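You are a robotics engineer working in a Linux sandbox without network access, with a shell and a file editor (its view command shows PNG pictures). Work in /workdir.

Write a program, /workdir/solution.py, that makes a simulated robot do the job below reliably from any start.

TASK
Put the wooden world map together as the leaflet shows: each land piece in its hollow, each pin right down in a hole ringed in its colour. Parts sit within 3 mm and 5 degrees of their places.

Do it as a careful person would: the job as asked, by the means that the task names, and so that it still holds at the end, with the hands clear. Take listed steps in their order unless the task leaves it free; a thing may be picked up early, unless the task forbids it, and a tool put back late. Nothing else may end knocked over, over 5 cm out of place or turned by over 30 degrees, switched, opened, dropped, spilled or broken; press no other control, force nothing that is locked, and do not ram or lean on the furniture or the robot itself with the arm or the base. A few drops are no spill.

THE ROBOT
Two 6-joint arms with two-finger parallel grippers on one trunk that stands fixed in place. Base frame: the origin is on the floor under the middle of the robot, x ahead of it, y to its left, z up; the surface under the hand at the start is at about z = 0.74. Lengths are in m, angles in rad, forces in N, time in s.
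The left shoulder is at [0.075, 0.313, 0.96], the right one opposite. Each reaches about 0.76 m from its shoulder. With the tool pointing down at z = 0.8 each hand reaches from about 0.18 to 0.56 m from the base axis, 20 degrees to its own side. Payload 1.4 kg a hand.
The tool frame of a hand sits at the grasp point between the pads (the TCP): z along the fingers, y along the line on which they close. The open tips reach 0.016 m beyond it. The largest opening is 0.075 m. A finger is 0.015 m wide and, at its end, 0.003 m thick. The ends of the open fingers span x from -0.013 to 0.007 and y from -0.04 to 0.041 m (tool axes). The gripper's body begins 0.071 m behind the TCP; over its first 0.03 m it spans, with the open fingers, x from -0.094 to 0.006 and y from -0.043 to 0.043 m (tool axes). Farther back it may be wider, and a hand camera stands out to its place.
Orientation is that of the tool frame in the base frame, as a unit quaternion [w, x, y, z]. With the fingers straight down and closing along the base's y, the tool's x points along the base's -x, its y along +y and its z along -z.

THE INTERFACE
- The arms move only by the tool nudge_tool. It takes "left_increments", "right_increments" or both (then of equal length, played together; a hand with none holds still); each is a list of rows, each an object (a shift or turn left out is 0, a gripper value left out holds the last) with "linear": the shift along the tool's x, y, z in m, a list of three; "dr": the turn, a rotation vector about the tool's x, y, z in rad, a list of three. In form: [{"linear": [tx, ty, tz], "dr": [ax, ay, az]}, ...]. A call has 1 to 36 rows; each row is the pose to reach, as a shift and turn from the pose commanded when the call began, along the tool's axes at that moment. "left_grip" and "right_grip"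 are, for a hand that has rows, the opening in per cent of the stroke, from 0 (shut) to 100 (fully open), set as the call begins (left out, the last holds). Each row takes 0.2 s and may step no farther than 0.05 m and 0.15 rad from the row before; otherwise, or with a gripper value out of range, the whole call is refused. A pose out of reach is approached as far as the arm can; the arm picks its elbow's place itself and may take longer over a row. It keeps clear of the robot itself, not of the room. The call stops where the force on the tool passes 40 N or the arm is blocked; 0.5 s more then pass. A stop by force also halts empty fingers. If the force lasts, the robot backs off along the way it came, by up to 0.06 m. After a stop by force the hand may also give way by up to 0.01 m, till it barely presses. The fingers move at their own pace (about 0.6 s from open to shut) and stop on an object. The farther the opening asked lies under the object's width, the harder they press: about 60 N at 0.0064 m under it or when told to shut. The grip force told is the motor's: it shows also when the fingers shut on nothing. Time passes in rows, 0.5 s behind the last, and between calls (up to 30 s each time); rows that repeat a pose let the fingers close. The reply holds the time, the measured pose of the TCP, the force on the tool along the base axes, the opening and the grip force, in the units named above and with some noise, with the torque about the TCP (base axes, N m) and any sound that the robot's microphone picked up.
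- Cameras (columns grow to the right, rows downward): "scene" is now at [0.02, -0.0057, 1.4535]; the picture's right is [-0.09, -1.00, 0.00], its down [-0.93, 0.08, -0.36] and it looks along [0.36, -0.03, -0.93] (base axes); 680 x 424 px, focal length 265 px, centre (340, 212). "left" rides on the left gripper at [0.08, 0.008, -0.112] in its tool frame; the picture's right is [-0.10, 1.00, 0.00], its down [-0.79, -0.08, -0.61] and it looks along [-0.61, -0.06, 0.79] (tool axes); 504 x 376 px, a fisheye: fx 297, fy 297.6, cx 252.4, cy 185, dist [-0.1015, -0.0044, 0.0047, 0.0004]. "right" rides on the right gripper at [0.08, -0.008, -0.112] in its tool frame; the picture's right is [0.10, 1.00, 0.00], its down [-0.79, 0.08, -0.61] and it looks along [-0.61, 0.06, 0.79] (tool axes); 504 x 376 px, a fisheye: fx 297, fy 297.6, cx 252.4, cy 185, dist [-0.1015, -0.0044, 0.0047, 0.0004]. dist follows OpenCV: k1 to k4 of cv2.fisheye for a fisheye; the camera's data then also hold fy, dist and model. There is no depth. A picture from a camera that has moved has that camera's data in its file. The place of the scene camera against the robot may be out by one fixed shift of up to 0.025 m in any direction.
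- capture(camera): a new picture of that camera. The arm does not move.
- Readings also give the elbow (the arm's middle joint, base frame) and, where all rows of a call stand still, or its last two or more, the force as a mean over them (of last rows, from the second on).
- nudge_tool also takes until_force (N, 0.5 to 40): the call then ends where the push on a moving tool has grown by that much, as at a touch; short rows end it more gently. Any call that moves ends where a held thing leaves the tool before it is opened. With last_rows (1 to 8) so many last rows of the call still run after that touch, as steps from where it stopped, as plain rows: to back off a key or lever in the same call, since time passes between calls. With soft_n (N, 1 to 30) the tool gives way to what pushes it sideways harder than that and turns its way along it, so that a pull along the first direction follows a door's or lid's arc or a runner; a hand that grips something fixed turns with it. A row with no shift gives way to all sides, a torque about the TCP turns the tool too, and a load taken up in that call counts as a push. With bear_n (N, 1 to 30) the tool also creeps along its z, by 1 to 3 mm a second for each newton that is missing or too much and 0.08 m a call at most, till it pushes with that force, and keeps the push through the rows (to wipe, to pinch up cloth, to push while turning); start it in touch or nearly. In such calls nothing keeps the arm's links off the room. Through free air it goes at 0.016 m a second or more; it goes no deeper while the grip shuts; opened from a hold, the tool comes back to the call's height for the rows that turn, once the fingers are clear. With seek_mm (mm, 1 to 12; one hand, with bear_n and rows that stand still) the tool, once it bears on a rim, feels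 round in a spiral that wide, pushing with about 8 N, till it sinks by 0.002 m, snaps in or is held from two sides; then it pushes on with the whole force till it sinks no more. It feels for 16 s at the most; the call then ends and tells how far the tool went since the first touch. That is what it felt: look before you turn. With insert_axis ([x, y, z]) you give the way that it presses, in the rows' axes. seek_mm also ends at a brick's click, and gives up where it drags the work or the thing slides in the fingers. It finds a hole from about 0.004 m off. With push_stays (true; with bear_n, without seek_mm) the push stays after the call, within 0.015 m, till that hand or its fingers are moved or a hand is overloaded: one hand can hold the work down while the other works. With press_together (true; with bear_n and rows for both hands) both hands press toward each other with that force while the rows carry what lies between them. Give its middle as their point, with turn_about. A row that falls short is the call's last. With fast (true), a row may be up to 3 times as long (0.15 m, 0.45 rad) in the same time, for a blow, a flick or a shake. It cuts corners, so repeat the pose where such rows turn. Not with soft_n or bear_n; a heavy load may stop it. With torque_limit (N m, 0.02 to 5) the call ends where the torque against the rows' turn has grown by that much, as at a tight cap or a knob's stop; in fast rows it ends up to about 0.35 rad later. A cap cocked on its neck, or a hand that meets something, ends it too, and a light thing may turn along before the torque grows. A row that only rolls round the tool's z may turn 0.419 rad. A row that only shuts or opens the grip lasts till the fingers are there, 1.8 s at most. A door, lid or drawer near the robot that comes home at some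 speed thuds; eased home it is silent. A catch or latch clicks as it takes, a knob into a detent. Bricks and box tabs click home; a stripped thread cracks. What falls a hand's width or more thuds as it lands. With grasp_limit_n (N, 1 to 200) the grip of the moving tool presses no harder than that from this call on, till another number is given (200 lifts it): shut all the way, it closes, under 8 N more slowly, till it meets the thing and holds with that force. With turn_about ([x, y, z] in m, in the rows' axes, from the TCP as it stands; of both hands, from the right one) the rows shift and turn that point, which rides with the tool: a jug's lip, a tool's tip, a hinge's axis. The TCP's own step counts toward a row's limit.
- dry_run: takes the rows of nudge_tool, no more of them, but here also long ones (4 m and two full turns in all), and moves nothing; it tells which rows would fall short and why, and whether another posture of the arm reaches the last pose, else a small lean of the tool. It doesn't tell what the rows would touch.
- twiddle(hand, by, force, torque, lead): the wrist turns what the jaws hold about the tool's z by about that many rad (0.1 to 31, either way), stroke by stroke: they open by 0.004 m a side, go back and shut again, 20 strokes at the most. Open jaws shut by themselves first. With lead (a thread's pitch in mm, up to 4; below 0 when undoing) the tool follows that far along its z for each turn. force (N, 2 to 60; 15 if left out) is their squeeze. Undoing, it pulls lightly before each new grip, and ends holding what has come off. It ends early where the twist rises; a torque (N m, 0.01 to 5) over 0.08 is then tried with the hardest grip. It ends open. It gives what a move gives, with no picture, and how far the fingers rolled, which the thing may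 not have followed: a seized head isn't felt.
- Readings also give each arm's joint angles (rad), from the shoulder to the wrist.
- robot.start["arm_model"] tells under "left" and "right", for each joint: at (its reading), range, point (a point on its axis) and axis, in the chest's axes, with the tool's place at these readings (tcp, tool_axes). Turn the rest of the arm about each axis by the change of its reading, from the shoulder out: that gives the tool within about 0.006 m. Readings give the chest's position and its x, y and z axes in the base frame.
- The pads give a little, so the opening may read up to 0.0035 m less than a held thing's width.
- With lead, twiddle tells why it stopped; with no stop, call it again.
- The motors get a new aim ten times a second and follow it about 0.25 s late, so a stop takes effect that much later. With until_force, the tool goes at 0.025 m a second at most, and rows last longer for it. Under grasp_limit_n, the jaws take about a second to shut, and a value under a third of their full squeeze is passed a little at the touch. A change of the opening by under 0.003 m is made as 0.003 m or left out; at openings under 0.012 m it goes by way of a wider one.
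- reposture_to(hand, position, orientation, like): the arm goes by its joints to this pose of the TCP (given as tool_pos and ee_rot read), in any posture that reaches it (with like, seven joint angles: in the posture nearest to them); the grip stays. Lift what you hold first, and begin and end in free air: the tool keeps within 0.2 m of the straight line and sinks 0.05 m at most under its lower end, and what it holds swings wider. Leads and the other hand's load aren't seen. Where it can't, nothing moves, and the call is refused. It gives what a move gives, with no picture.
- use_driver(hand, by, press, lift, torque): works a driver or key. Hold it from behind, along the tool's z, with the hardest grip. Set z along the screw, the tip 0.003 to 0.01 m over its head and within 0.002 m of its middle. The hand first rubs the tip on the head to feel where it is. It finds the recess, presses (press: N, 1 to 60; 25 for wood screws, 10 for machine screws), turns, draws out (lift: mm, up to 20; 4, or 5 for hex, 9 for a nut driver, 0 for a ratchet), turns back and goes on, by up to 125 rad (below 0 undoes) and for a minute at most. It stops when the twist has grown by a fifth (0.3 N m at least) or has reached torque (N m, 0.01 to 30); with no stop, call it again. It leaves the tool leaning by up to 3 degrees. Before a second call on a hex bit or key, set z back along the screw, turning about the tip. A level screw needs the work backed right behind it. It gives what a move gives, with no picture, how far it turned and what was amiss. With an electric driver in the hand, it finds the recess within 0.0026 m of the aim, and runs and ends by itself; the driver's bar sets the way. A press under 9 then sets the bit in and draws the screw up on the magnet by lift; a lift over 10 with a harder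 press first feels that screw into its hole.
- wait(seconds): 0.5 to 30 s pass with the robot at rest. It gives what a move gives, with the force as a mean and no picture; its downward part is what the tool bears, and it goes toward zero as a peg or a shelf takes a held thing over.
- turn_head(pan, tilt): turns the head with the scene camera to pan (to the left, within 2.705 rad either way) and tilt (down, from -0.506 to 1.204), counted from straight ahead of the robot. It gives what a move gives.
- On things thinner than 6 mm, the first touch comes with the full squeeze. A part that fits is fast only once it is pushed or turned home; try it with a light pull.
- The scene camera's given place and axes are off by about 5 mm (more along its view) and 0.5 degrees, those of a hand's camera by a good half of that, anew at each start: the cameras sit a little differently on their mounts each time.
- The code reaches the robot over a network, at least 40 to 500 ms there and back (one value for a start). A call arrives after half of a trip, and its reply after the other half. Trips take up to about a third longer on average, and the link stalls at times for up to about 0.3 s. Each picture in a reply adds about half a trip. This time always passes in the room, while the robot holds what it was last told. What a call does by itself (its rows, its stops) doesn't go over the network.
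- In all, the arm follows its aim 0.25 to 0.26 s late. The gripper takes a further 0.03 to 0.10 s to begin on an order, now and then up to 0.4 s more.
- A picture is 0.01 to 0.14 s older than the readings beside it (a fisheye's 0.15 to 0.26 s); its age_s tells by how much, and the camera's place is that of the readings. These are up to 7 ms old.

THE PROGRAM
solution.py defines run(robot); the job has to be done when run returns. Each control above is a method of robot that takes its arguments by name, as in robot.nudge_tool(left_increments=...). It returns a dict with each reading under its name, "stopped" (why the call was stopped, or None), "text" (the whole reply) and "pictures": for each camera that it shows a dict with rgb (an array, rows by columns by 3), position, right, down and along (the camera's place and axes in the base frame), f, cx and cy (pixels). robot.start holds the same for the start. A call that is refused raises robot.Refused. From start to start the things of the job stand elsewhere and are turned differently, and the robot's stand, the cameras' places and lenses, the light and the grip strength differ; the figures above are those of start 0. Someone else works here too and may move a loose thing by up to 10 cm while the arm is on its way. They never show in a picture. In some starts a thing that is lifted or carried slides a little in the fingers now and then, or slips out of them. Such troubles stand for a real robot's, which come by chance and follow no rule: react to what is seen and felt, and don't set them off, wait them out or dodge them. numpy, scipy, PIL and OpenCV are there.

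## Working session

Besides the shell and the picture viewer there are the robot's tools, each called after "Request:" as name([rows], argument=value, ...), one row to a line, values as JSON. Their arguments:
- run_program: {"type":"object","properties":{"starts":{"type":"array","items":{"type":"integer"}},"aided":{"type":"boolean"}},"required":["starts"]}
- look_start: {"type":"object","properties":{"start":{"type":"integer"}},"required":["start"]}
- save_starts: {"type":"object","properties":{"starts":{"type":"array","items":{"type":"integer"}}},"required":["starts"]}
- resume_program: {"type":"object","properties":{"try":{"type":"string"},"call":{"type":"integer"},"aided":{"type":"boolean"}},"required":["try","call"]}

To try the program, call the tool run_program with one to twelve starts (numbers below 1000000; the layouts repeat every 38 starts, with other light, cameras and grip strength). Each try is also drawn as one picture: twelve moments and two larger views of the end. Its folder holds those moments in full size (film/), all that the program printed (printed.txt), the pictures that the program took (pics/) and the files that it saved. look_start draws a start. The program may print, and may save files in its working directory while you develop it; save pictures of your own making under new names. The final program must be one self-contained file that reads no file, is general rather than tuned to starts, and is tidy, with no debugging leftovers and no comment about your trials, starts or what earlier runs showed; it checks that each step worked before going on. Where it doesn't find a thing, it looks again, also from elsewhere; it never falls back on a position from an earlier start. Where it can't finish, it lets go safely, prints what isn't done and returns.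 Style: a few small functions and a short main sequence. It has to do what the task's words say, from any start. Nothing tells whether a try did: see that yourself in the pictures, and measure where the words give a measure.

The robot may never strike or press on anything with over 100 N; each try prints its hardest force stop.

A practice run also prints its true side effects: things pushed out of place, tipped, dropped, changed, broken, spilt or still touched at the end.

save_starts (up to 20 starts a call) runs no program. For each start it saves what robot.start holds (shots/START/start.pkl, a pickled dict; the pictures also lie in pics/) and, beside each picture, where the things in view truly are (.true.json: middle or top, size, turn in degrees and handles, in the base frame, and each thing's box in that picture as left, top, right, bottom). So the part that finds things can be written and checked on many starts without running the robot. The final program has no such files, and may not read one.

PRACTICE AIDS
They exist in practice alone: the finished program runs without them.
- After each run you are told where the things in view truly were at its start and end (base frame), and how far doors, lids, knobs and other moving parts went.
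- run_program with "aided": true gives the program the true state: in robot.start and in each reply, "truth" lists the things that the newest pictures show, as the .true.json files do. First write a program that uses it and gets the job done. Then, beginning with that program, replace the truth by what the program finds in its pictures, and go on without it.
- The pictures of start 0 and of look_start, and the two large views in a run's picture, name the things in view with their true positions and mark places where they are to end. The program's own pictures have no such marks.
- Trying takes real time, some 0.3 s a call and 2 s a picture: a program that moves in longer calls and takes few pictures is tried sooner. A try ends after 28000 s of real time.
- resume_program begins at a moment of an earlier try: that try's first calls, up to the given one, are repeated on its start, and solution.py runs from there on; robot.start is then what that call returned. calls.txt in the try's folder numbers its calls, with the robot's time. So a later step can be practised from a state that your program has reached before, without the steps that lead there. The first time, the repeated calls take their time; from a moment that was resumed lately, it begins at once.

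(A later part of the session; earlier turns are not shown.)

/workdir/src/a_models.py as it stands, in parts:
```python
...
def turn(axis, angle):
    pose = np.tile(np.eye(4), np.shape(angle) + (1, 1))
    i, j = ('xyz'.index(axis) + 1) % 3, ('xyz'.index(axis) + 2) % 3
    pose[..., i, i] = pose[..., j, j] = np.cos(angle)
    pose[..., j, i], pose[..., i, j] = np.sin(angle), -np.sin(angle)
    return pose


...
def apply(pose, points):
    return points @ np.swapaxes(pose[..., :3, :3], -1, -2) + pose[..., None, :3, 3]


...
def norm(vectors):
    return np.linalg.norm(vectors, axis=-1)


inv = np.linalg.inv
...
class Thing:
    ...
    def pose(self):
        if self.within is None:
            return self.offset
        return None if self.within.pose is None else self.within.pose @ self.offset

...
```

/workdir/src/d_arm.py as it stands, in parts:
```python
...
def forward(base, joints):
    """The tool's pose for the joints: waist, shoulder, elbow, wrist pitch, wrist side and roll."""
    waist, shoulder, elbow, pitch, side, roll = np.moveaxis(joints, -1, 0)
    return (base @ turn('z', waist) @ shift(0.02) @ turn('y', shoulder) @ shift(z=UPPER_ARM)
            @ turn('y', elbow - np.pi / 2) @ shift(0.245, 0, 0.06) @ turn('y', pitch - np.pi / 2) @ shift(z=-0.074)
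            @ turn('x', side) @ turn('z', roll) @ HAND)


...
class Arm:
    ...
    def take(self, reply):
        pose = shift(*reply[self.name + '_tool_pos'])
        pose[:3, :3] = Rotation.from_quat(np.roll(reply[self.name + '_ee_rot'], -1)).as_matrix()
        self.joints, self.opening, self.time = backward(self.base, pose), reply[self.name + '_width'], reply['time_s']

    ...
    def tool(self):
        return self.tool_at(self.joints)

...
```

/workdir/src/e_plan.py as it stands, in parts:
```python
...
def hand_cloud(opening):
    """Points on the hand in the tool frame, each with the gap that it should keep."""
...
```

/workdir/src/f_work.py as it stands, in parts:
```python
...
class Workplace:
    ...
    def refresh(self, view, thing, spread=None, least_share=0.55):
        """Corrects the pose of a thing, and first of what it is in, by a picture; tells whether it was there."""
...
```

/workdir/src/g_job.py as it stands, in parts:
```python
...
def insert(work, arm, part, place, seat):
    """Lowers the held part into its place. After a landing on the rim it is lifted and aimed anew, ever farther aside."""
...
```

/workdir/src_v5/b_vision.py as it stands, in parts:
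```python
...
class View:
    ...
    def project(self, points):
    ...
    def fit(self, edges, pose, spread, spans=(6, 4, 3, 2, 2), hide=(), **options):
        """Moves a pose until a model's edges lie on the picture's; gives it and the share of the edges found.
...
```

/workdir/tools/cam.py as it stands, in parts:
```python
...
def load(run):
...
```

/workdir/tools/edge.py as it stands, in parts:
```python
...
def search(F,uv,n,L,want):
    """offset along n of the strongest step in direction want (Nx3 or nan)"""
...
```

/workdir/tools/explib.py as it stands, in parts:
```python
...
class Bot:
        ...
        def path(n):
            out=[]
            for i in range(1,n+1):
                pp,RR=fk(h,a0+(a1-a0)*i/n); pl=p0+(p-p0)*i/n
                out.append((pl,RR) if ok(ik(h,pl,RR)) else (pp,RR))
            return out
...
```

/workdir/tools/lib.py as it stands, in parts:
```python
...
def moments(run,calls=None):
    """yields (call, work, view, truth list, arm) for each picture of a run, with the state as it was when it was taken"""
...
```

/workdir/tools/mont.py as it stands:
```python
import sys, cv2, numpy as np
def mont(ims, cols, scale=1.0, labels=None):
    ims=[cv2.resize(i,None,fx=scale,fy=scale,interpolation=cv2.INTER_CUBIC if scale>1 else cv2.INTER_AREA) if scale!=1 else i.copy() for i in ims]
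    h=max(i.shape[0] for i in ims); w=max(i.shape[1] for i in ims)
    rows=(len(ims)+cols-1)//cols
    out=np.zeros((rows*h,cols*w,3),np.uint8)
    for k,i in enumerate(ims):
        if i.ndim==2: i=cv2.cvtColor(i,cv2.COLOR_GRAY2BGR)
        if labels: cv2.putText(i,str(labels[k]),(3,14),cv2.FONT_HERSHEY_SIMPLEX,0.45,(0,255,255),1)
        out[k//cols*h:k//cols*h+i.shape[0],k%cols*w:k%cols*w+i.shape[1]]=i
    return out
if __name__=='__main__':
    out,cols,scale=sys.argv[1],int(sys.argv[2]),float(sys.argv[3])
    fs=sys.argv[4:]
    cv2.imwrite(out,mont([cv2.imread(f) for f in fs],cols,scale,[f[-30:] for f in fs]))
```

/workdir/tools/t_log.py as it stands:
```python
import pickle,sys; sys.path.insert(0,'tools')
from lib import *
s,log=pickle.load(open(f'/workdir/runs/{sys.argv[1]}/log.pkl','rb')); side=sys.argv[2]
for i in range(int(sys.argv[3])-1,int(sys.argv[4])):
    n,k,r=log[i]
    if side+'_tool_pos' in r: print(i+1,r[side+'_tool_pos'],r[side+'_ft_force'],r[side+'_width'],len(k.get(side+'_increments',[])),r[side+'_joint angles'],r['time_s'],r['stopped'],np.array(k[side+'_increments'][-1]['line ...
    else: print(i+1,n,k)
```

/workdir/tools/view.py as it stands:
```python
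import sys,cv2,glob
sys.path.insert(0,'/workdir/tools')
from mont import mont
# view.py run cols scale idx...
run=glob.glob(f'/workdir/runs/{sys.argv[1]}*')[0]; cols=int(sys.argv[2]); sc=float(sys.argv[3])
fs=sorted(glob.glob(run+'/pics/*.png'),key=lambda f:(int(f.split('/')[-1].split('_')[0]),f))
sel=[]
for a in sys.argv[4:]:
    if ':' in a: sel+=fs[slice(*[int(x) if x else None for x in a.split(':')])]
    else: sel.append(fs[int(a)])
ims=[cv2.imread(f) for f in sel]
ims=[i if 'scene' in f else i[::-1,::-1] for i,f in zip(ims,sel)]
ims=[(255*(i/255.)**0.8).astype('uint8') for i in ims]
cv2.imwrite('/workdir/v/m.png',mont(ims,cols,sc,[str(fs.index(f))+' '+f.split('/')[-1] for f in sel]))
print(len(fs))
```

```bash
cd /workdir && cat > tools/pr.sh <<'EOF'
#!/bin/bash
# pr.sh RUN from to [all]
awk -v a=$2 -v b=$3 '{c=substr($1,2)+0} c>=a&&c<=b' /workdir/runs/$1*/printed.txt | if [ -z "$4" ]; then grep -v "refresh.*\] $\|candidate"; else cat; fi | sed 's/  */ /g' | cut -c1-170
EOF
chmod +x tools/pr.sh; tools/pr.sh 025_start263 234 280;  tools/pr.sh 025_start263 515 530; python tools/t_log.py 025_start263 right 258 276
```

```text
 [234 p85 t544] INSERT Asia [ 0.88 -0.04 8.5 ] [ 6.05 -0.55 3.6 ] [-0.7 0. -0.6] T[0.326, -0.271] [0.763, 0.796] t1
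 [236 p86 t548] INSERT Asia [ 0. -0.04 -0.73] [-7.4 -1.41 2.69] [-1.7 0.3 3. ] T[0.325, -0.271] [0.754, 0.786] t0
 [241 p87 t559] CHECK Asia [-0.22 1.27 -0.81] app 0.8 top 0.3 ang 47 T[0.325, -0.271] [0.754, 0.786] t0
 [241 p87 t559] BRING blue pin hole in Australia cpu 21
 [241 p87 t559] plan blue pin left to hole in Australia [ 0.23 -0.29] cost 5.51 hold 9 lean 0.87 leeway 0.0
 [247 p88 t578] at [-0.22 0.24 -2.93 -3.53 7.26 2.74] [0.1 0.2 0.7]
 [252 p89 t583] at [-1.99 0.21 -2.5 -1.01 1.19 -0.73] [-1.2 0. 0.2]
 [253 p89 t585] width 12.0 10.3
 [254 p90 t585] refresh blue pin 0.00 [-0.01 0.37 1.38 0.16 1.72 0. ] UNSEEN
 [259 p92 t599] INSERT blue pin [ 1.26 1.04 24.98] [ 0.01 -1.2 3.69] [-0.9 1.3 0.1] T[0.228, -0.293] [0.781, 0.811] t1
 [261 p93 t603] INSERT blue pin [-0.43 -0.42 9.04] [ 1.65 0.18 -13.53] [-0.3 3.5 2.8] T[0.227, -0.294] [0.765, 0.795] t0
 [262 p93 t607] SHORT out of reach, approached as far as the arm can: row 15
 [262 p93 t607] PUSHED [ -0.02 88.69 37. 138.17 33.52 -1.18] [-0.9, 0.4, 7.5]
 [264 p94 t609] INSERT blue pin [-0.21 0.24 5.41] [ -0.26 1.44 -16.28] [ 0.3 -0.8 -1.3] T[0.226, -0.293] [0.762, 0.792] t1
 [267 p94 t616] plan blue pin left to hole in Australia [ 0.22 -0.29] cost 3.35 hold 4 lean 0.76 leeway 0.0
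 [268 p94 t618] RESYNC [12.47 -0.94 10.37 4.83 19.23 -3.45]
 [272 p95 t625] SHORT out of reach, approached as far as the arm can: row 15
 [273 p95 t628] SHORT out of reach, approached as far as the arm can: row 9
 [273 p95 t628] PUSHED [ -1.14 123.3 116.27 324.45 39.62 15.31] [0.2, -6.0, 14.5]
 [275 p95 t633] RESYNC [ -2.66 -9.84 -1.23 36.41 -3.26 -24.26]
 [278 p96 t638] CHECK blue pin [ 0.92 -0.28 0.36] app 1.0 top 0.2 ang 46 T[0.228, -0.291] [0.758, 0.79] t8
 [278 p96 t638] BRING green pin hole in Asia cpu 22
 [278 p96 t638] plan green pin left to hole in Asia [ 0.31 -0.27] cost 1.33 hold 4 lean 0.59 leeway 0.0
 [515 p168 t1247] CHECK yellow pin [0.07 0.04 0.03] app 0.1 top 0.0 ang 47 T[0.307, -0.233] [0.756, 0.786] t0
 [515 p168 t1247] BRING blue pin hole in Australia cpu 31
 [515 p168 t1247] plan blue pin left to hole in Australia [ 0.23 -0.29] cost 3.10 hold 4 lean 0.75 leeway 0.0
 [522 p169 t1274] SHORT out of reach, approached as far as the arm can: row 16
 [523 p169 t1276] SHORT out of reach, approached as far as the arm can: row 8
 [523 p169 t1276] PUSHED [ 0.36 146.23 103.79 292.44 50.59 2.93] [-1.0, -3.2, 18.1]
 [525 p169 t1282] RESYNC [ -1.14 -9.22 0.72 29.53 -3.11 -18.88]
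 [528 p170 t1286] CHECK blue pin [ 0.72 -0.23 -0.9 ] app 1.0 top -0.6 ang 47 T[0.228, -0.293] [0.757, 0.788] t7
258 [0.0333, -0.5081, 0.9925] [0.6, -0.3, 0.0] 0.0749 0 [-1.7, -0.148, 0.0, 1.902, 1.302, 1.569, -0.005] 598.7 None  []
259 capture {'camera': 'left'}
260 [0.0333, -0.5081, 0.9925] [0.5, 0.0, -0.7] 0.0749 0 [-1.7, -0.148, 0.0, 1.902, 1.302, 1.569, -0.005] 602.6 None  []
261 capture {'camera': 'left'}
262 [0.0333, -0.5081, 0.9925] [-0.2, 0.0, -0.2] 0.0749 0 [-1.7, -0.148, 0.0, 1.902, 1.302, 1.569, -0.005] 606.9 None  ["row 15 (row 15: the arm would meet the robot's body; short by 0.005 m and 0.017 rad)"]
263 [0.0333, -0.5081, 0.9925] [0.0, -1.2, -0.3] 0.0749 0 [-1.7, -0.148, 0.0, 1.902, 1.302, 1.569, -0.005] 609.1 None  []
264 capture {'camera': 'left'}
265 [0.0333, -0.5081, 0.9925] [0.8, 0.8, -0.5] 0.0749 0 [-1.7, -0.148, 0.0, 1.902, 1.302, 1.569, -0.005] 610.9 None  []
266 [0.0333, -0.5081, 0.9925] [0.9, 0.9, -0.7] 0.0749 0 [-1.7, -0.148, 0.0, 1.902, 1.302, 1.569, -0.005] 612.7 None  []
267 [0.0333, -0.5081, 0.9925] [0.9, 0.4, -0.4] 0.0749 0 [-1.7, -0.148, 0.0, 1.902, 1.302, 1.569, -0.005] 615.7 None  []
268 [0.0333, -0.5081, 0.9925] [0.2, -1.0, 0.4] 0.0749 0 [-1.7, -0.148, 0.0, 1.902, 1.302, 1.569, -0.005] 617.9 None  []
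269 [0.0333, -0.5081, 0.9925] [0.4, -0.5, -0.3] 0.0749 0 [-1.7, -0.148, 0.0, 1.902, 1.302, 1.569, -0.005] 619.1 None  []
270 capture {'camera': 'left'}
271 [0.0333, -0.5081, 0.9925] [0.0, -0.3, -1.7] 0.0749 0 [-1.7, -0.148, 0.0, 1.902, 1.302, 1.569, -0.005] 621.3 None  []
272 [0.0333, -0.5081, 0.9925] [0.3, 0.7, -0.8] 0.0749 0 [-1.7, -0.148, 0.0, 1.902, 1.302, 1.569, -0.005] 625.1 None  ["row 15 (row 15: the arm would meet the robot's body; short by 0.01 m and 0.035 rad)"]
273 [0.0333, -0.5081, 0.9925] [0.3, 0.9, -0.9] 0.0749 0 [-1.7, -0.148, 0.0, 1.902, 1.302, 1.569, -0.005] 627.7 None  ["row 9 (row 9: the arm would meet the robot's body; short by 0.017 m and 0.052 rad)"]
274 [0.0333, -0.5081, 0.9925] [0.4, 0.4, -0.8] 0.0749 0 [-1.7, -0.148, 0.0, 1.902, 1.302, 1.569, -0.005] 631.0 None  []
275 [0.0333, -0.5081, 0.9925] [0.3, 0.7, -0.7] 0.0749 0 [-1.7, -0.148, 0.0, 1.902, 1.302, 1.569, -0.005] 633.4 None  []
276 [0.0333, -0.5081, 0.9925] [0.3, -1.1, -0.1] 0.0749 0 [-1.7, -0.148, 0.0, 1.902, 1.302, 1.569, -0.005] 634.8 None  []
```

```bash
cd /workdir && python tools/view.py 025_start263 3 1.2 91 92 93 94 95 96
```

```text
180
```

View /workdir/v/m.png

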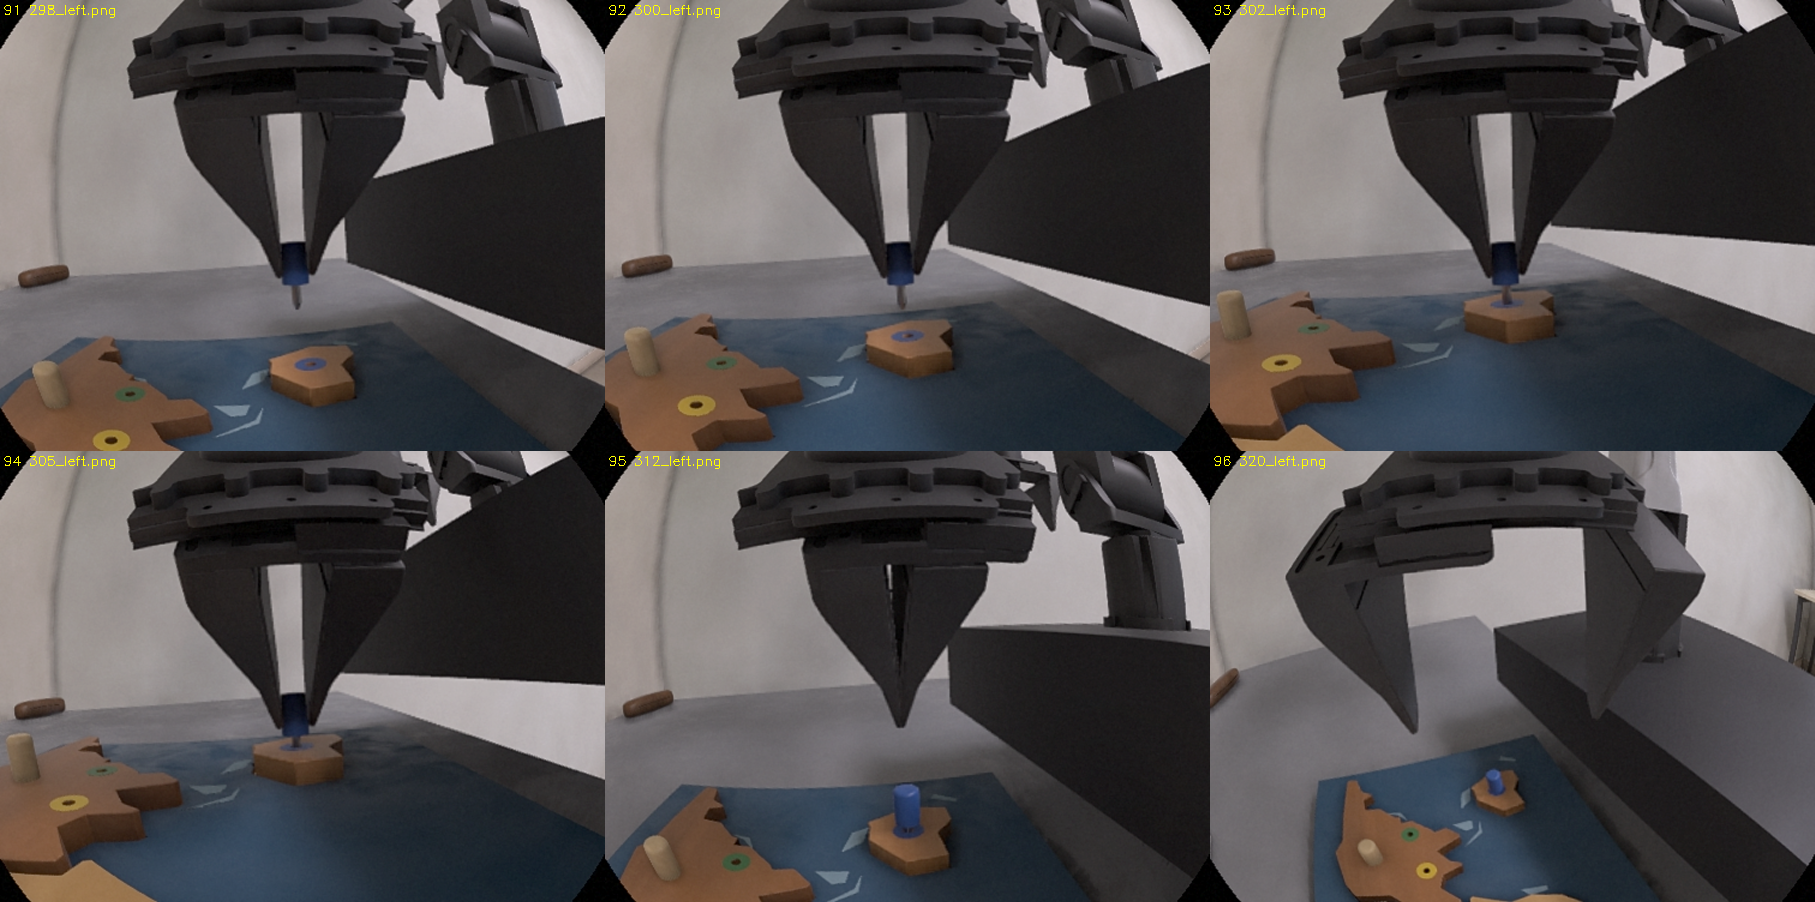

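```bash
cd /workdir && cat > tools/t_tilt.py <<'EOF'
import sys,re; sys.path.insert(0,'/workdir/tools')
from lib import *
import lib; lib.note=lambda *a:None
rows=[]
for d in sorted(sum([glob.glob('/workdir/runs/'+a+'*') for a in sys.argv[1:]],[])):
    run=d.split('/')[-1]
    calls={int(re.search(r'\[(\d+) p',l)[1]) for l in open(d+'/printed.txt') if 'CHECK' in l and ' pin' in l}
    for c,w,v,T,a in moments(run,calls):
        for pin in w.pins:
            if pin.within not in w.holes: continue
            if norm(v.project(pin.pose[:3,3])-[252,300])>70: continue
            if not w.refresh(v,pin.within): continue
            H=pin.within.pose; t=[t for t in T if 'map pin' in t['name'] and t['name'].startswith(pin.colour) and norm(t['centre'][:2]-H[:2,3])<0.025]
            ray=H[:3,3]-v.pose[:3,3]; ray/=norm(ray)
            if not t or -ray[2]>0.85: continue
            facing=H@turn('z',np.arctan2(*(ray@H[:3,:3])[1::-1]))
            P,share=v.fit(pin.edges,facing,[0.0002,0.002,0.004,0.005,0.005,0.005,0.5],(4,3,2,2),foot=False)
            o=(inv(facing)@P)[:3,3]*1000
            if share>.55: rows.append((t[0]['tilt'],o[1],o[2],t[0]['centre'][2]*1000-771,share,run,c,pin.colour))
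A=np.array([r[:5] for r in rows])
for t in np.unique(A[:,0]):
    m=A[:,0]==t; print(t,m.sum(),'u',np.percentile(abs(A[m,1]),[50,90,100]),'z',np.percentile(A[m,2]-A[m,3],[0,10,50,90,100]))
for r in rows:
    if r[0]>2 or abs(r[1])>.6 or abs(r[2])>1.3: print(np.array(r[:5]),r[5:])
EOF
python tools/t_tilt.py 018_start34 023 025
```

```text
Traceback (most recent call last):
  File "/workdir/tools/t_tilt.py", line 21, in <module>
    for t in np.unique(A[:,0]):
                       ~^^^^^
IndexError: too many indices for array: array is 1-dimensional, but 2 were indexed
```

```bash
cd /workdir && tools/pr.sh 025_start255 380 455; python tools/view.py 025_start255 3 1.2 134 136 137 138 140 141
```

```text
 [383 p130 t778] PUSHED [ -2.66 111.43 77.86 -50.13 14.21 3.08] [0.1, 0.3, 28.6]
 [387 p131 t785] CHECK green pin [-0. 0.05 -0.58] app 0.5 top -0.4 ang 47 T[0.4, -0.28] [0.756, 0.786] t0
 [387 p131 t785] BRING yellow pin hole in Asia cpu 46
 [391 p132 t799] streaks [32.31 2.27]
 [391 p132 t799] plan yellow pin left to spot on the table [0.27 0.11] cost 5.81 hold 12 lean 0.00 leeway 0.0
 [395 p133 t809] felt 13.4
 [398 p134 t814] at [-1.7 1.7 -3.13 -5.74 3.91 -5.68] [-1.7 0.8 0.1]
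 [400 p134 t816] at [-0.86 0.88 -0.35 4.07 1.35 3.45] [ 0.2 -0.3 -1. ]
 [401 p134 t818] width 12.0 10.6
 [413 p136 t841] streaks [48.64 2.3 ]
 [413 p136 t841] plan yellow pin left to hole in Asia [ 0.39 -0.24] cost 4.09 hold 8 lean 0.79 leeway 0.0
 [417 p137 t850] felt 14.8
 [420 p138 t855] at [ 0.96 -1.94 -1.71 1.74 -2.91 1.56] [ 2. -0.6 -0.4]
 [422 p138 t857] at [ 0.39 0. -0.21 -2.64 1.16 -2.82] [-1.5 -0.4 0.4]
 [423 p138 t858] width 12.0 0.0
 [424 p138 t860] SETBACK the fingers missed the yellow pin
 [428 p139 t869] streaks [ 1.84 49.04]
 [428 p139 t869] plan yellow pin left to hole in Asia [ 0.39 -0.24] cost 4.46 hold 8 lean 0.79 leeway 0.0
 [432 p140 t879] felt 13.2
 [435 p141 t883] at [ 0.58 -1.64 -0.86 -0.82 0.21 -1.54] [ 0.2 -0.9 0.6]
 [436 p141 t884] at [ 0.92 -0.41 -0.83 -0.35 2.25 -4.05] [-0.2 -1. 0. ]
 [437 p141 t886] width 12.0 0.0
 [438 p141 t888] SETBACK the fingers missed the yellow pin
 [442 p142 t897] streaks [59.38 2.83]
 [442 p142 t897] plan yellow pin left to hole in Asia [ 0.39 -0.24] cost 4.88 hold 8 lean 0.79 leeway 0.0
 [446 p143 t906] felt 16.4
 [449 p144 t911] at [ 0.51 -1.17 -0.64 1.83 3.01 -3.17] [ 0.8 0.2 -0.1]
 [450 p144 t912] at [ 0.62 -0.49 -0.84 -0.12 0.08 -1.03] [-0.8 0.6 -0.3]
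 [451 p144 t914] width 12.0 0.0
 [452 p144 t915] SETBACK the fingers missed the yellow pin
154
```

View /workdir/v/m.png

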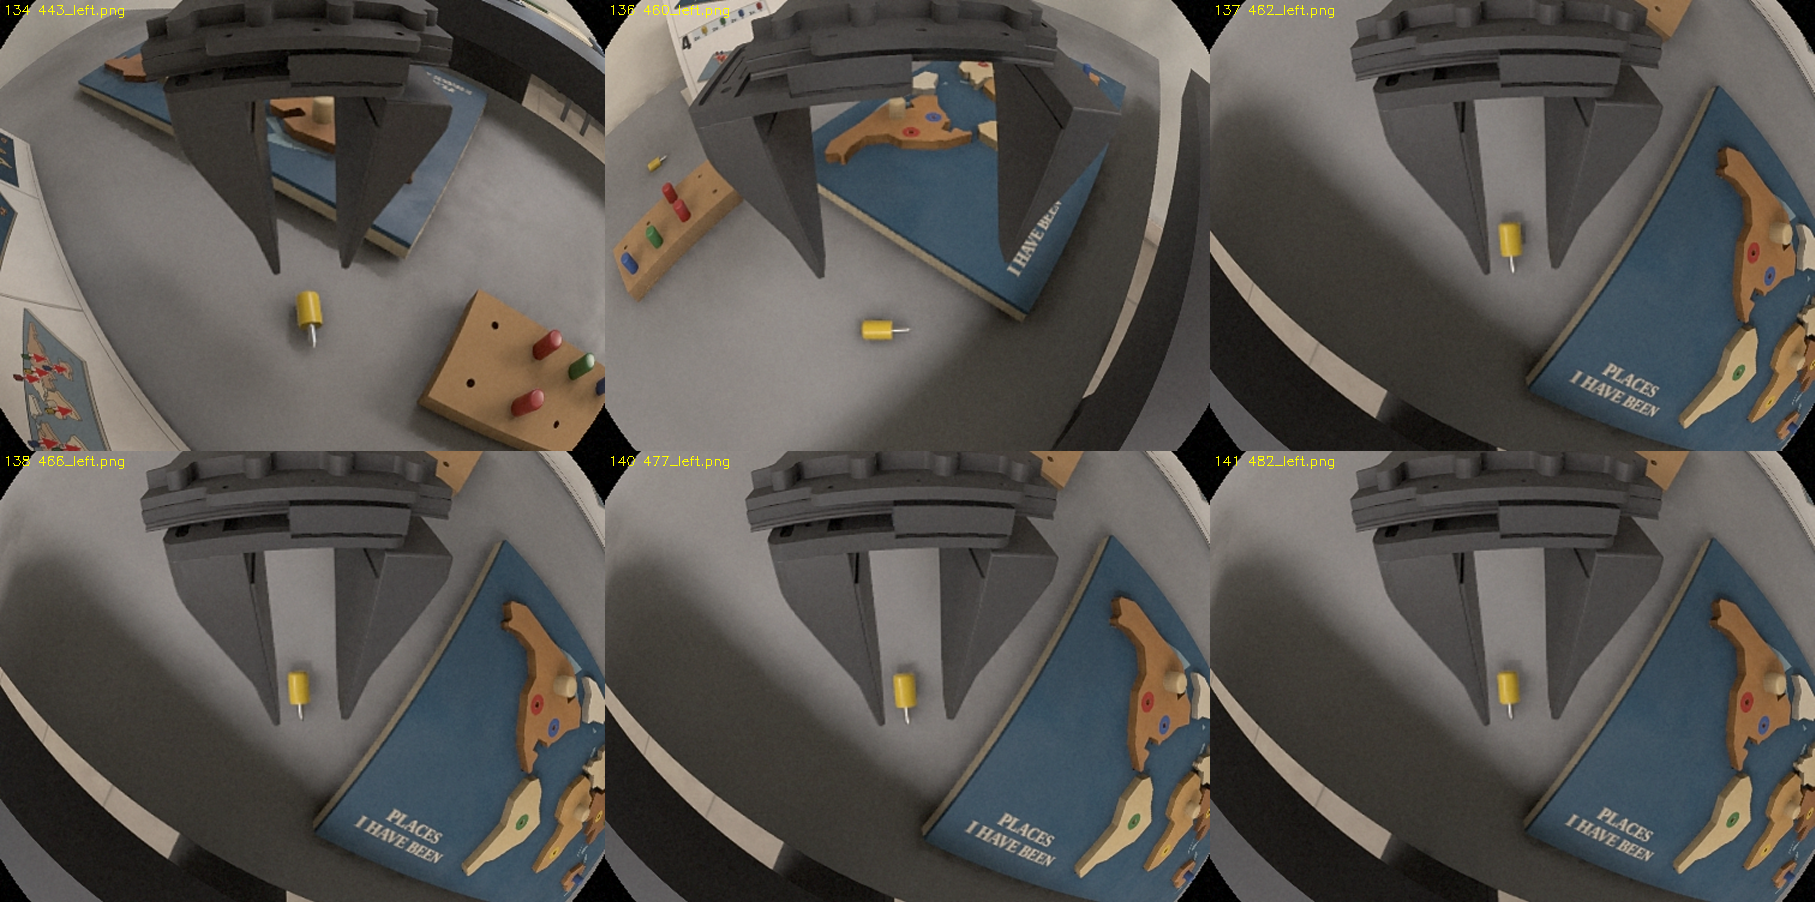

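```bash
cd /workdir && tools/pr.sh 025_start255 413 423 all; python tools/t_log.py 025_start255 left 392 401;  python tools/t_log.py 025_start255 left 414 424; head -12 runs/025_start255/printed.txt | cut -c1-160; sed -i 's/\[252,300\])>70/[252,275])>70/' tools/t_tilt.py; grep -c "CHECK.* pin" runs/025*/printed.txt
```

```text
 [413 p136 t841] candidate yellow pin level 0.740 score 0.73 share 1.00 gap 1.1 [273.08 113.8 747. ]
 [413 p136 t841] candidate yellow pin level 0.740 score 0.73 share 1.00 gap 1.3 [285.91 126.4 747.14]
 [413 p136 t841] candidate yellow pin level 0.740 score 0.61 share 1.00 gap 0.2 [286.37 126.08 746.01]
 [413 p136 t841] candidate yellow pin level 0.740 score 0.60 share 1.00 gap 0.2 [273.42 113.56 746.04]
 [413 p136 t841] candidate yellow pin level 0.740 score 0.58 share 1.00 gap 1.9 [272.83 113.98 747.73]
 [413 p136 t841] candidate yellow pin level 0.740 score 0.55 share 1.00 gap 2.1 [285.7 126.51 747.91]
 [413 p136 t841] candidate yellow pin level 0.761 score 0.58 share 1.00 gap 7.5 [270.93 115.22 753.31]
 [413 p136 t841] candidate yellow pin level 0.761 score 0.58 share 1.00 gap 7.4 [283.88 127.74 753.27]
 [413 p136 t841] candidate yellow pin level 0.761 score 0.51 share 1.00 gap 6.3 [271.37 114.91 752.12]
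 [413 p136 t841] candidate yellow pin level 0.761 score 0.51 share 1.00 gap 6.1 [284.38 127.38 751.91]
 [413 p136 t841] candidate yellow pin level 0.761 score 0.48 share 1.00 gap 8.1 [270.73 115.39 753.95]
 [413 p136 t841] candidate yellow pin level 0.761 score 0.48 share 1.00 gap 8.4 [283.51 128.01 754.31]
 [413 p136 t841] streaks [48.64 2.3 ]
 [413 p136 t841] plan yellow pin left to hole in Asia [ 0.39 -0.24] cost 4.09 hold 8 lean 0.79 leeway 0.0
 [415 p137 t847] refresh yellow pin 1.00 [ 2.57 -0.62 -1.29 -1.19 0.07 -0. ] 
 [417 p137 t850] felt 14.8
 [419 p138 t853] refresh yellow pin 1.00 [ 0.01 0.2 1.2 -1.49 0.33 0. ] 
 [420 p138 t855] at [ 0.96 -1.94 -1.71 1.74 -2.91 1.56] [ 2. -0.6 -0.4]
 [422 p138 t857] at [ 0.39 0. -0.21 -2.64 1.16 -2.82] [-1.5 -0.4 0.4]
 [423 p138 t858] width 12.0 0.0
392 [0.5168, 0.0577, 0.8122] [1.4, -0.8, 0.5] 0.0248 20 [0.557, 1.084, 0.0, 0.843, 1.194, 1.524, -1.726] 805.2 None [-6.34  4.7  33.54] []
393 capture {'camera': 'left'}
394 [0.5176, 0.0485, 0.7565] [0.0, 0.2, 6.5] 0.0248 12 [0.574, 1.164, 0.0, 0.913, 1.028, 1.534, -1.712] 808.4 None [-5.21  0.54 75.34] []
395 [0.5179, 0.0498, 0.7578] [-0.9, 0.5, 0.1] 0.0248 2 [0.572, 1.161, 0.0, 0.916, 1.028, 1.538, -1.714] 809.4 None [  2.1    3.48 -15.66] []
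396 [0.5171, 0.0507, 0.8076] [0.5, -0.9, -1.0] 0.0248 11 [0.572, 1.103, 0.0, 0.829, 1.182, 1.538, -1.714] 812.1 None [ -0.67   1.21 -56.28] []
397 capture {'camera': 'left'}
398 [0.5214, 0.0523, 0.7804] [-1.7, 0.8, 0.1] 0.0248 5 [0.564, 1.14, 0.0, 0.864, 1.103, 1.531, -1.721] 813.9 None [ 6.97 -1.65 35.31] []
399 [0.5224, 0.0521, 0.7629] [4.0, -4.0, -0.8] 0.0248 3 [0.562, 1.166, 0.0, 0.885, 1.054, 1.531, -1.721] 815.2 None [ 0.72 -0.45 17.97] []
400 [0.5215, 0.0534, 0.7596] [0.2, -0.3, -1.0] 0.0248 2 [0.56, 1.18, 0.0, 0.869, 1.07, 1.531, -1.731] 816.2 None [ 0.98 -1.77  2.44] []
401 [0.5216, 0.0533, 0.7591] [-1.3, 1.2, 0.3] 0.0106 4 [0.56, 1.185, 0.0, 0.86, 1.075, 1.531, -1.731] 817.9 None [0. 0. 0.] []
414 [0.2928, 0.1252, 0.8153] [-0.4, -0.4, -0.7] 0.0246 19 [0.194, 0.77, 0.0, 1.859, 1.004, 0.916, 0.822] 846.7 None [-4.59 38.95 26.7 ] []
415 capture {'camera': 'left'}
416 [0.2935, 0.1241, 0.7702] [-1.1, 0.5, 8.1] 0.0246 10 [0.194, 0.911, 0.0, 1.836, 0.895, 0.911, 0.829] 849.4 None [-43.86   0.31  44.13] []
417 [0.2936, 0.1243, 0.7722] [0.5, 0.6, 0.2] 0.0246 2 [0.194, 0.908, 0.0, 1.834, 0.904, 0.911, 0.829] 850.4 None [ 10.75  -1.72 -12.19] []
418 [0.2936, 0.1237, 0.8246] [0.5, 0.2, 0.2] 0.0246 11 [0.195, 0.757, 0.0, 1.845, 1.044, 0.911, 0.829] 853.2 None [ 40.76  -0.34 -39.43] []
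419 capture {'camera': 'left'}
420 [0.2939, 0.1242, 0.7934] [2.0, -0.6, -0.4] 0.0246 4 [0.194, 0.834, 0.0, 1.854, 0.942, 0.911, 0.831] 854.8 None [-25.35   1.82  24.72] []
421 [0.2923, 0.1245, 0.7756] [0.1, -0.5, 1.2] 0.0246 3 [0.194, 0.888, 0.0, 1.852, 0.897, 0.911, 0.831] 856.0 None [-12.89   0.24  12.42] []
422 [0.2921, 0.1251, 0.774] [-1.5, -0.4, 0.4] 0.0246 2 [0.192, 0.892, 0.0, 1.852, 0.895, 0.911, 0.829] 856.9 None [-1.21  0.42  0.76] []
423 [0.293, 0.1247, 0.7734] [0.1, -0.1, -0.1] 0.0 4 [0.192, 0.894, 0.0, 1.848, 0.892, 0.911, 0.829] 858.5 None [ 0. -0.  0.] []
424 [0.2925, 0.1248, 0.7731] [0.5, -0.2, 0.2] 0.025 4 [0.192, 0.894, 0.0, 1.852, 0.888, 0.911, 0.829] 860.1 None [ 0. -0.  0.] []
   [4 p3 t12] survey [('board', [0.34, -0.151]), ('leafl', [0.593, -0.094]), ('pin h', [0.457, 0.207]), ('Green', [0.351, 0.197]), ('South', [0.243, 0.339]), ('
   [21 p11 t49] mount left 0.9875 [ 1.75 -3.9  -5.37  0.77  0.83  2.91]
   [37 p18 t90] explain 1.0585542971884911
   [39 p19 t94] explain 1.230429911830523
   [39 p19 t94] mount right 1.0 [-0.79 -3.84  4.41  3.23  0.41 -0.98]
   [39 p19 t94] explain 0.7399554348955768
   [43 p20 t103] survey [('board', [0.358, -0.159]), ('leafl', [0.611, -0.103]), ('pin h', [0.474, 0.196]), ('Green', [0.37, 0.191]), ('South', [0.259, 0.331]),
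   [45 p21 t114]   candidate pin holder level 0.740 score 0.86 share 0.98 gap -3.6 [478.37 202.66 736.88]
   [45 p21 t114]   candidate pin holder level 0.740 score 0.81 share 0.98 gap -3.6 [478.37 202.66 736.88]
   [45 p21 t114] pins [None, None, 'red', 'red', 'green', 'green', 'blue', 'blue']
   [48 p22 t122] survey [('board', [0.358, -0.159]), ('leafl', [0.611, -0.103]), ('pin h', [0.474, 0.196]), ('Green', [0.37, 0.189]), ('South', [0.259, 0.328]),
   [51 p23 t135]   candidate yellow pin level 0.740 score 0.66 share 1.00 gap 1.5 [519.49  65.31 747.31]
runs/025_start239/printed.txt:16
runs/025_start252/printed.txt:17
runs/025_start255/printed.txt:4
runs/025_start263/printed.txt:25
```

```bash
cd /workdir && cat > /tmp/t.py <<'EOF'
import sys; sys.path.insert(0,'/workdir/tools')
from lib import *
s,log=pickle.load(open('/workdir/runs/025_start255/log.pkl','rb'))
for call,w,v,T,a in moments('025_start255',[393,397,415,419]):
    pin=[p for p in w.pins if p.colour=='yellow'][0]; pin=min([p for p in w.pins if p.colour=='yellow'],key=lambda p:norm((p.pose-a.tool)[:3,3]))
    print(call,'pin',pin.pose[:3,3]*1000,'tool',a.tool[:3,3]*1000,'read',forward(a.base,a.joints)[:3,3]*1000,[t['centre'] for t in T if 'yellow' in t['name']])
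    if call in(393,415):
        a.take(log[call+1][2]); P=apply(a.tool,hand_cloud(a.opening)[0]); k=P[:,2].argsort()[:3]; print('  contact tool',a.tool[:3,3]*1000,'lowest',P[k,2]*1000,hand_cloud(a.opening)[0][k]*1000)
print(a.slack*1000)
EOF
python /tmp/t.py; grep -h felt runs/02*/printed.txt runs/018*/printed.txt | awk '{printf "%s ",$5}'; grep -h -B8 felt runs/02*/printed.txt runs/018*/printed.txt | grep -E "plan|felt" | sed -E 's/.*(hold [0-9]+ lean [0-9.]+).*/\1/; s/.*felt/felt/' | paste - - | sort -k2n | uniq | awk '{printf "%s/%s:%s  ",$2,$4,$6}'
```

```text
393 pin [519.56  65.14 745.86] tool [513.93  60.12 808.64] read [516.8  57.7 812.2] [[0.525, 0.059, 0.746], [0.614, 0.183, 0.746]]
  contact tool [514.64  52.5  754.2 ] lowest [738.16 738.18 738.36] [[  7.  -15.4  16. ]
 [  7.  -12.4  16. ]
 [  7.   12.4  16. ]]
397 pin [515.71  57.68 744.18] tool [514.2   53.18 804.04] read [517.1  50.7 807.6] [[0.525, 0.059, 0.746], [0.614, 0.183, 0.746]]
415 pin [273.08 113.8  745.88] tool [288.19 127.34 811.27] read [292.8 125.2 815.3] [[0.282, 0.115, 0.746], [0.614, 0.183, 0.746]]
  contact tool [288.84 126.42 767.94] lowest [752.64 752.66 752.7 ] [[ -6.5  -15.47  15.  ]
 [ -6.5  -12.3   15.  ]
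 [ -8.73 -15.86  12.65]]
419 pin [272.59 112.45 758.06] tool [288.96 125.8  820.62] read [293.6 123.7 824.6] [[0.282, 0.115, 0.746], [0.614, 0.183, 0.746]]
[-12.21   7.32 -13.97  19.72  42.05 -20.46   5.2    7.43  10.   -13.63]
5.5 2.1 -0.6 3.8 1.6 3.5 0.5 -0.6 -2.1 13.4 14.8 13.2 16.4 17.7 15.7 16.3 1.8 2.0 -3.9 1.2 -0.1 0.7 0.6 -1.8 4.6 3.1 13.4 8/0.79:13.2  8/0.79:14.8  8/0.79:15.7  8/0.79:16.3  8/0.79:16.4  8/0.79:17.7  9/0.70:-0.6  9/0.70:-2.1  9/0.70:2.0  9/0.70:3.5  9/0.70:3.8  10/0.78:1.8  10/0.78:3.1  12/0.00:-0.6  12/0.00:13.4  14/0.52:1.6  14/0.70:-0.1  14/0.70:0.6  14/0.70:0.7  14/0.70:1.2  14/0.70:4.6  16/0.00:13.4  18/0.70:2.1  22/0.26:5.5  34/0.15:-3.9  58/0.15:-1.8  127/0.45:0.5  
```

```bash
cd /workdir && ls runs/025_start255/film | head -20; python -c "
import cv2,glob
f=sorted(glob.glob('runs/025_start255/film/*.png')); print([cv2.imread(x).shape for x in f[-3:]])"
```

```text
00_0s.png
01_42s.png
02_86s.png
03_122s.png
04_169s.png
05_237s.png
06_334s.png
07_462s.png
08_637s.png
09_749s.png
10_878s.png
11_1001s.png
[(400, 640, 3), (400, 640, 3), (400, 640, 3)]
```

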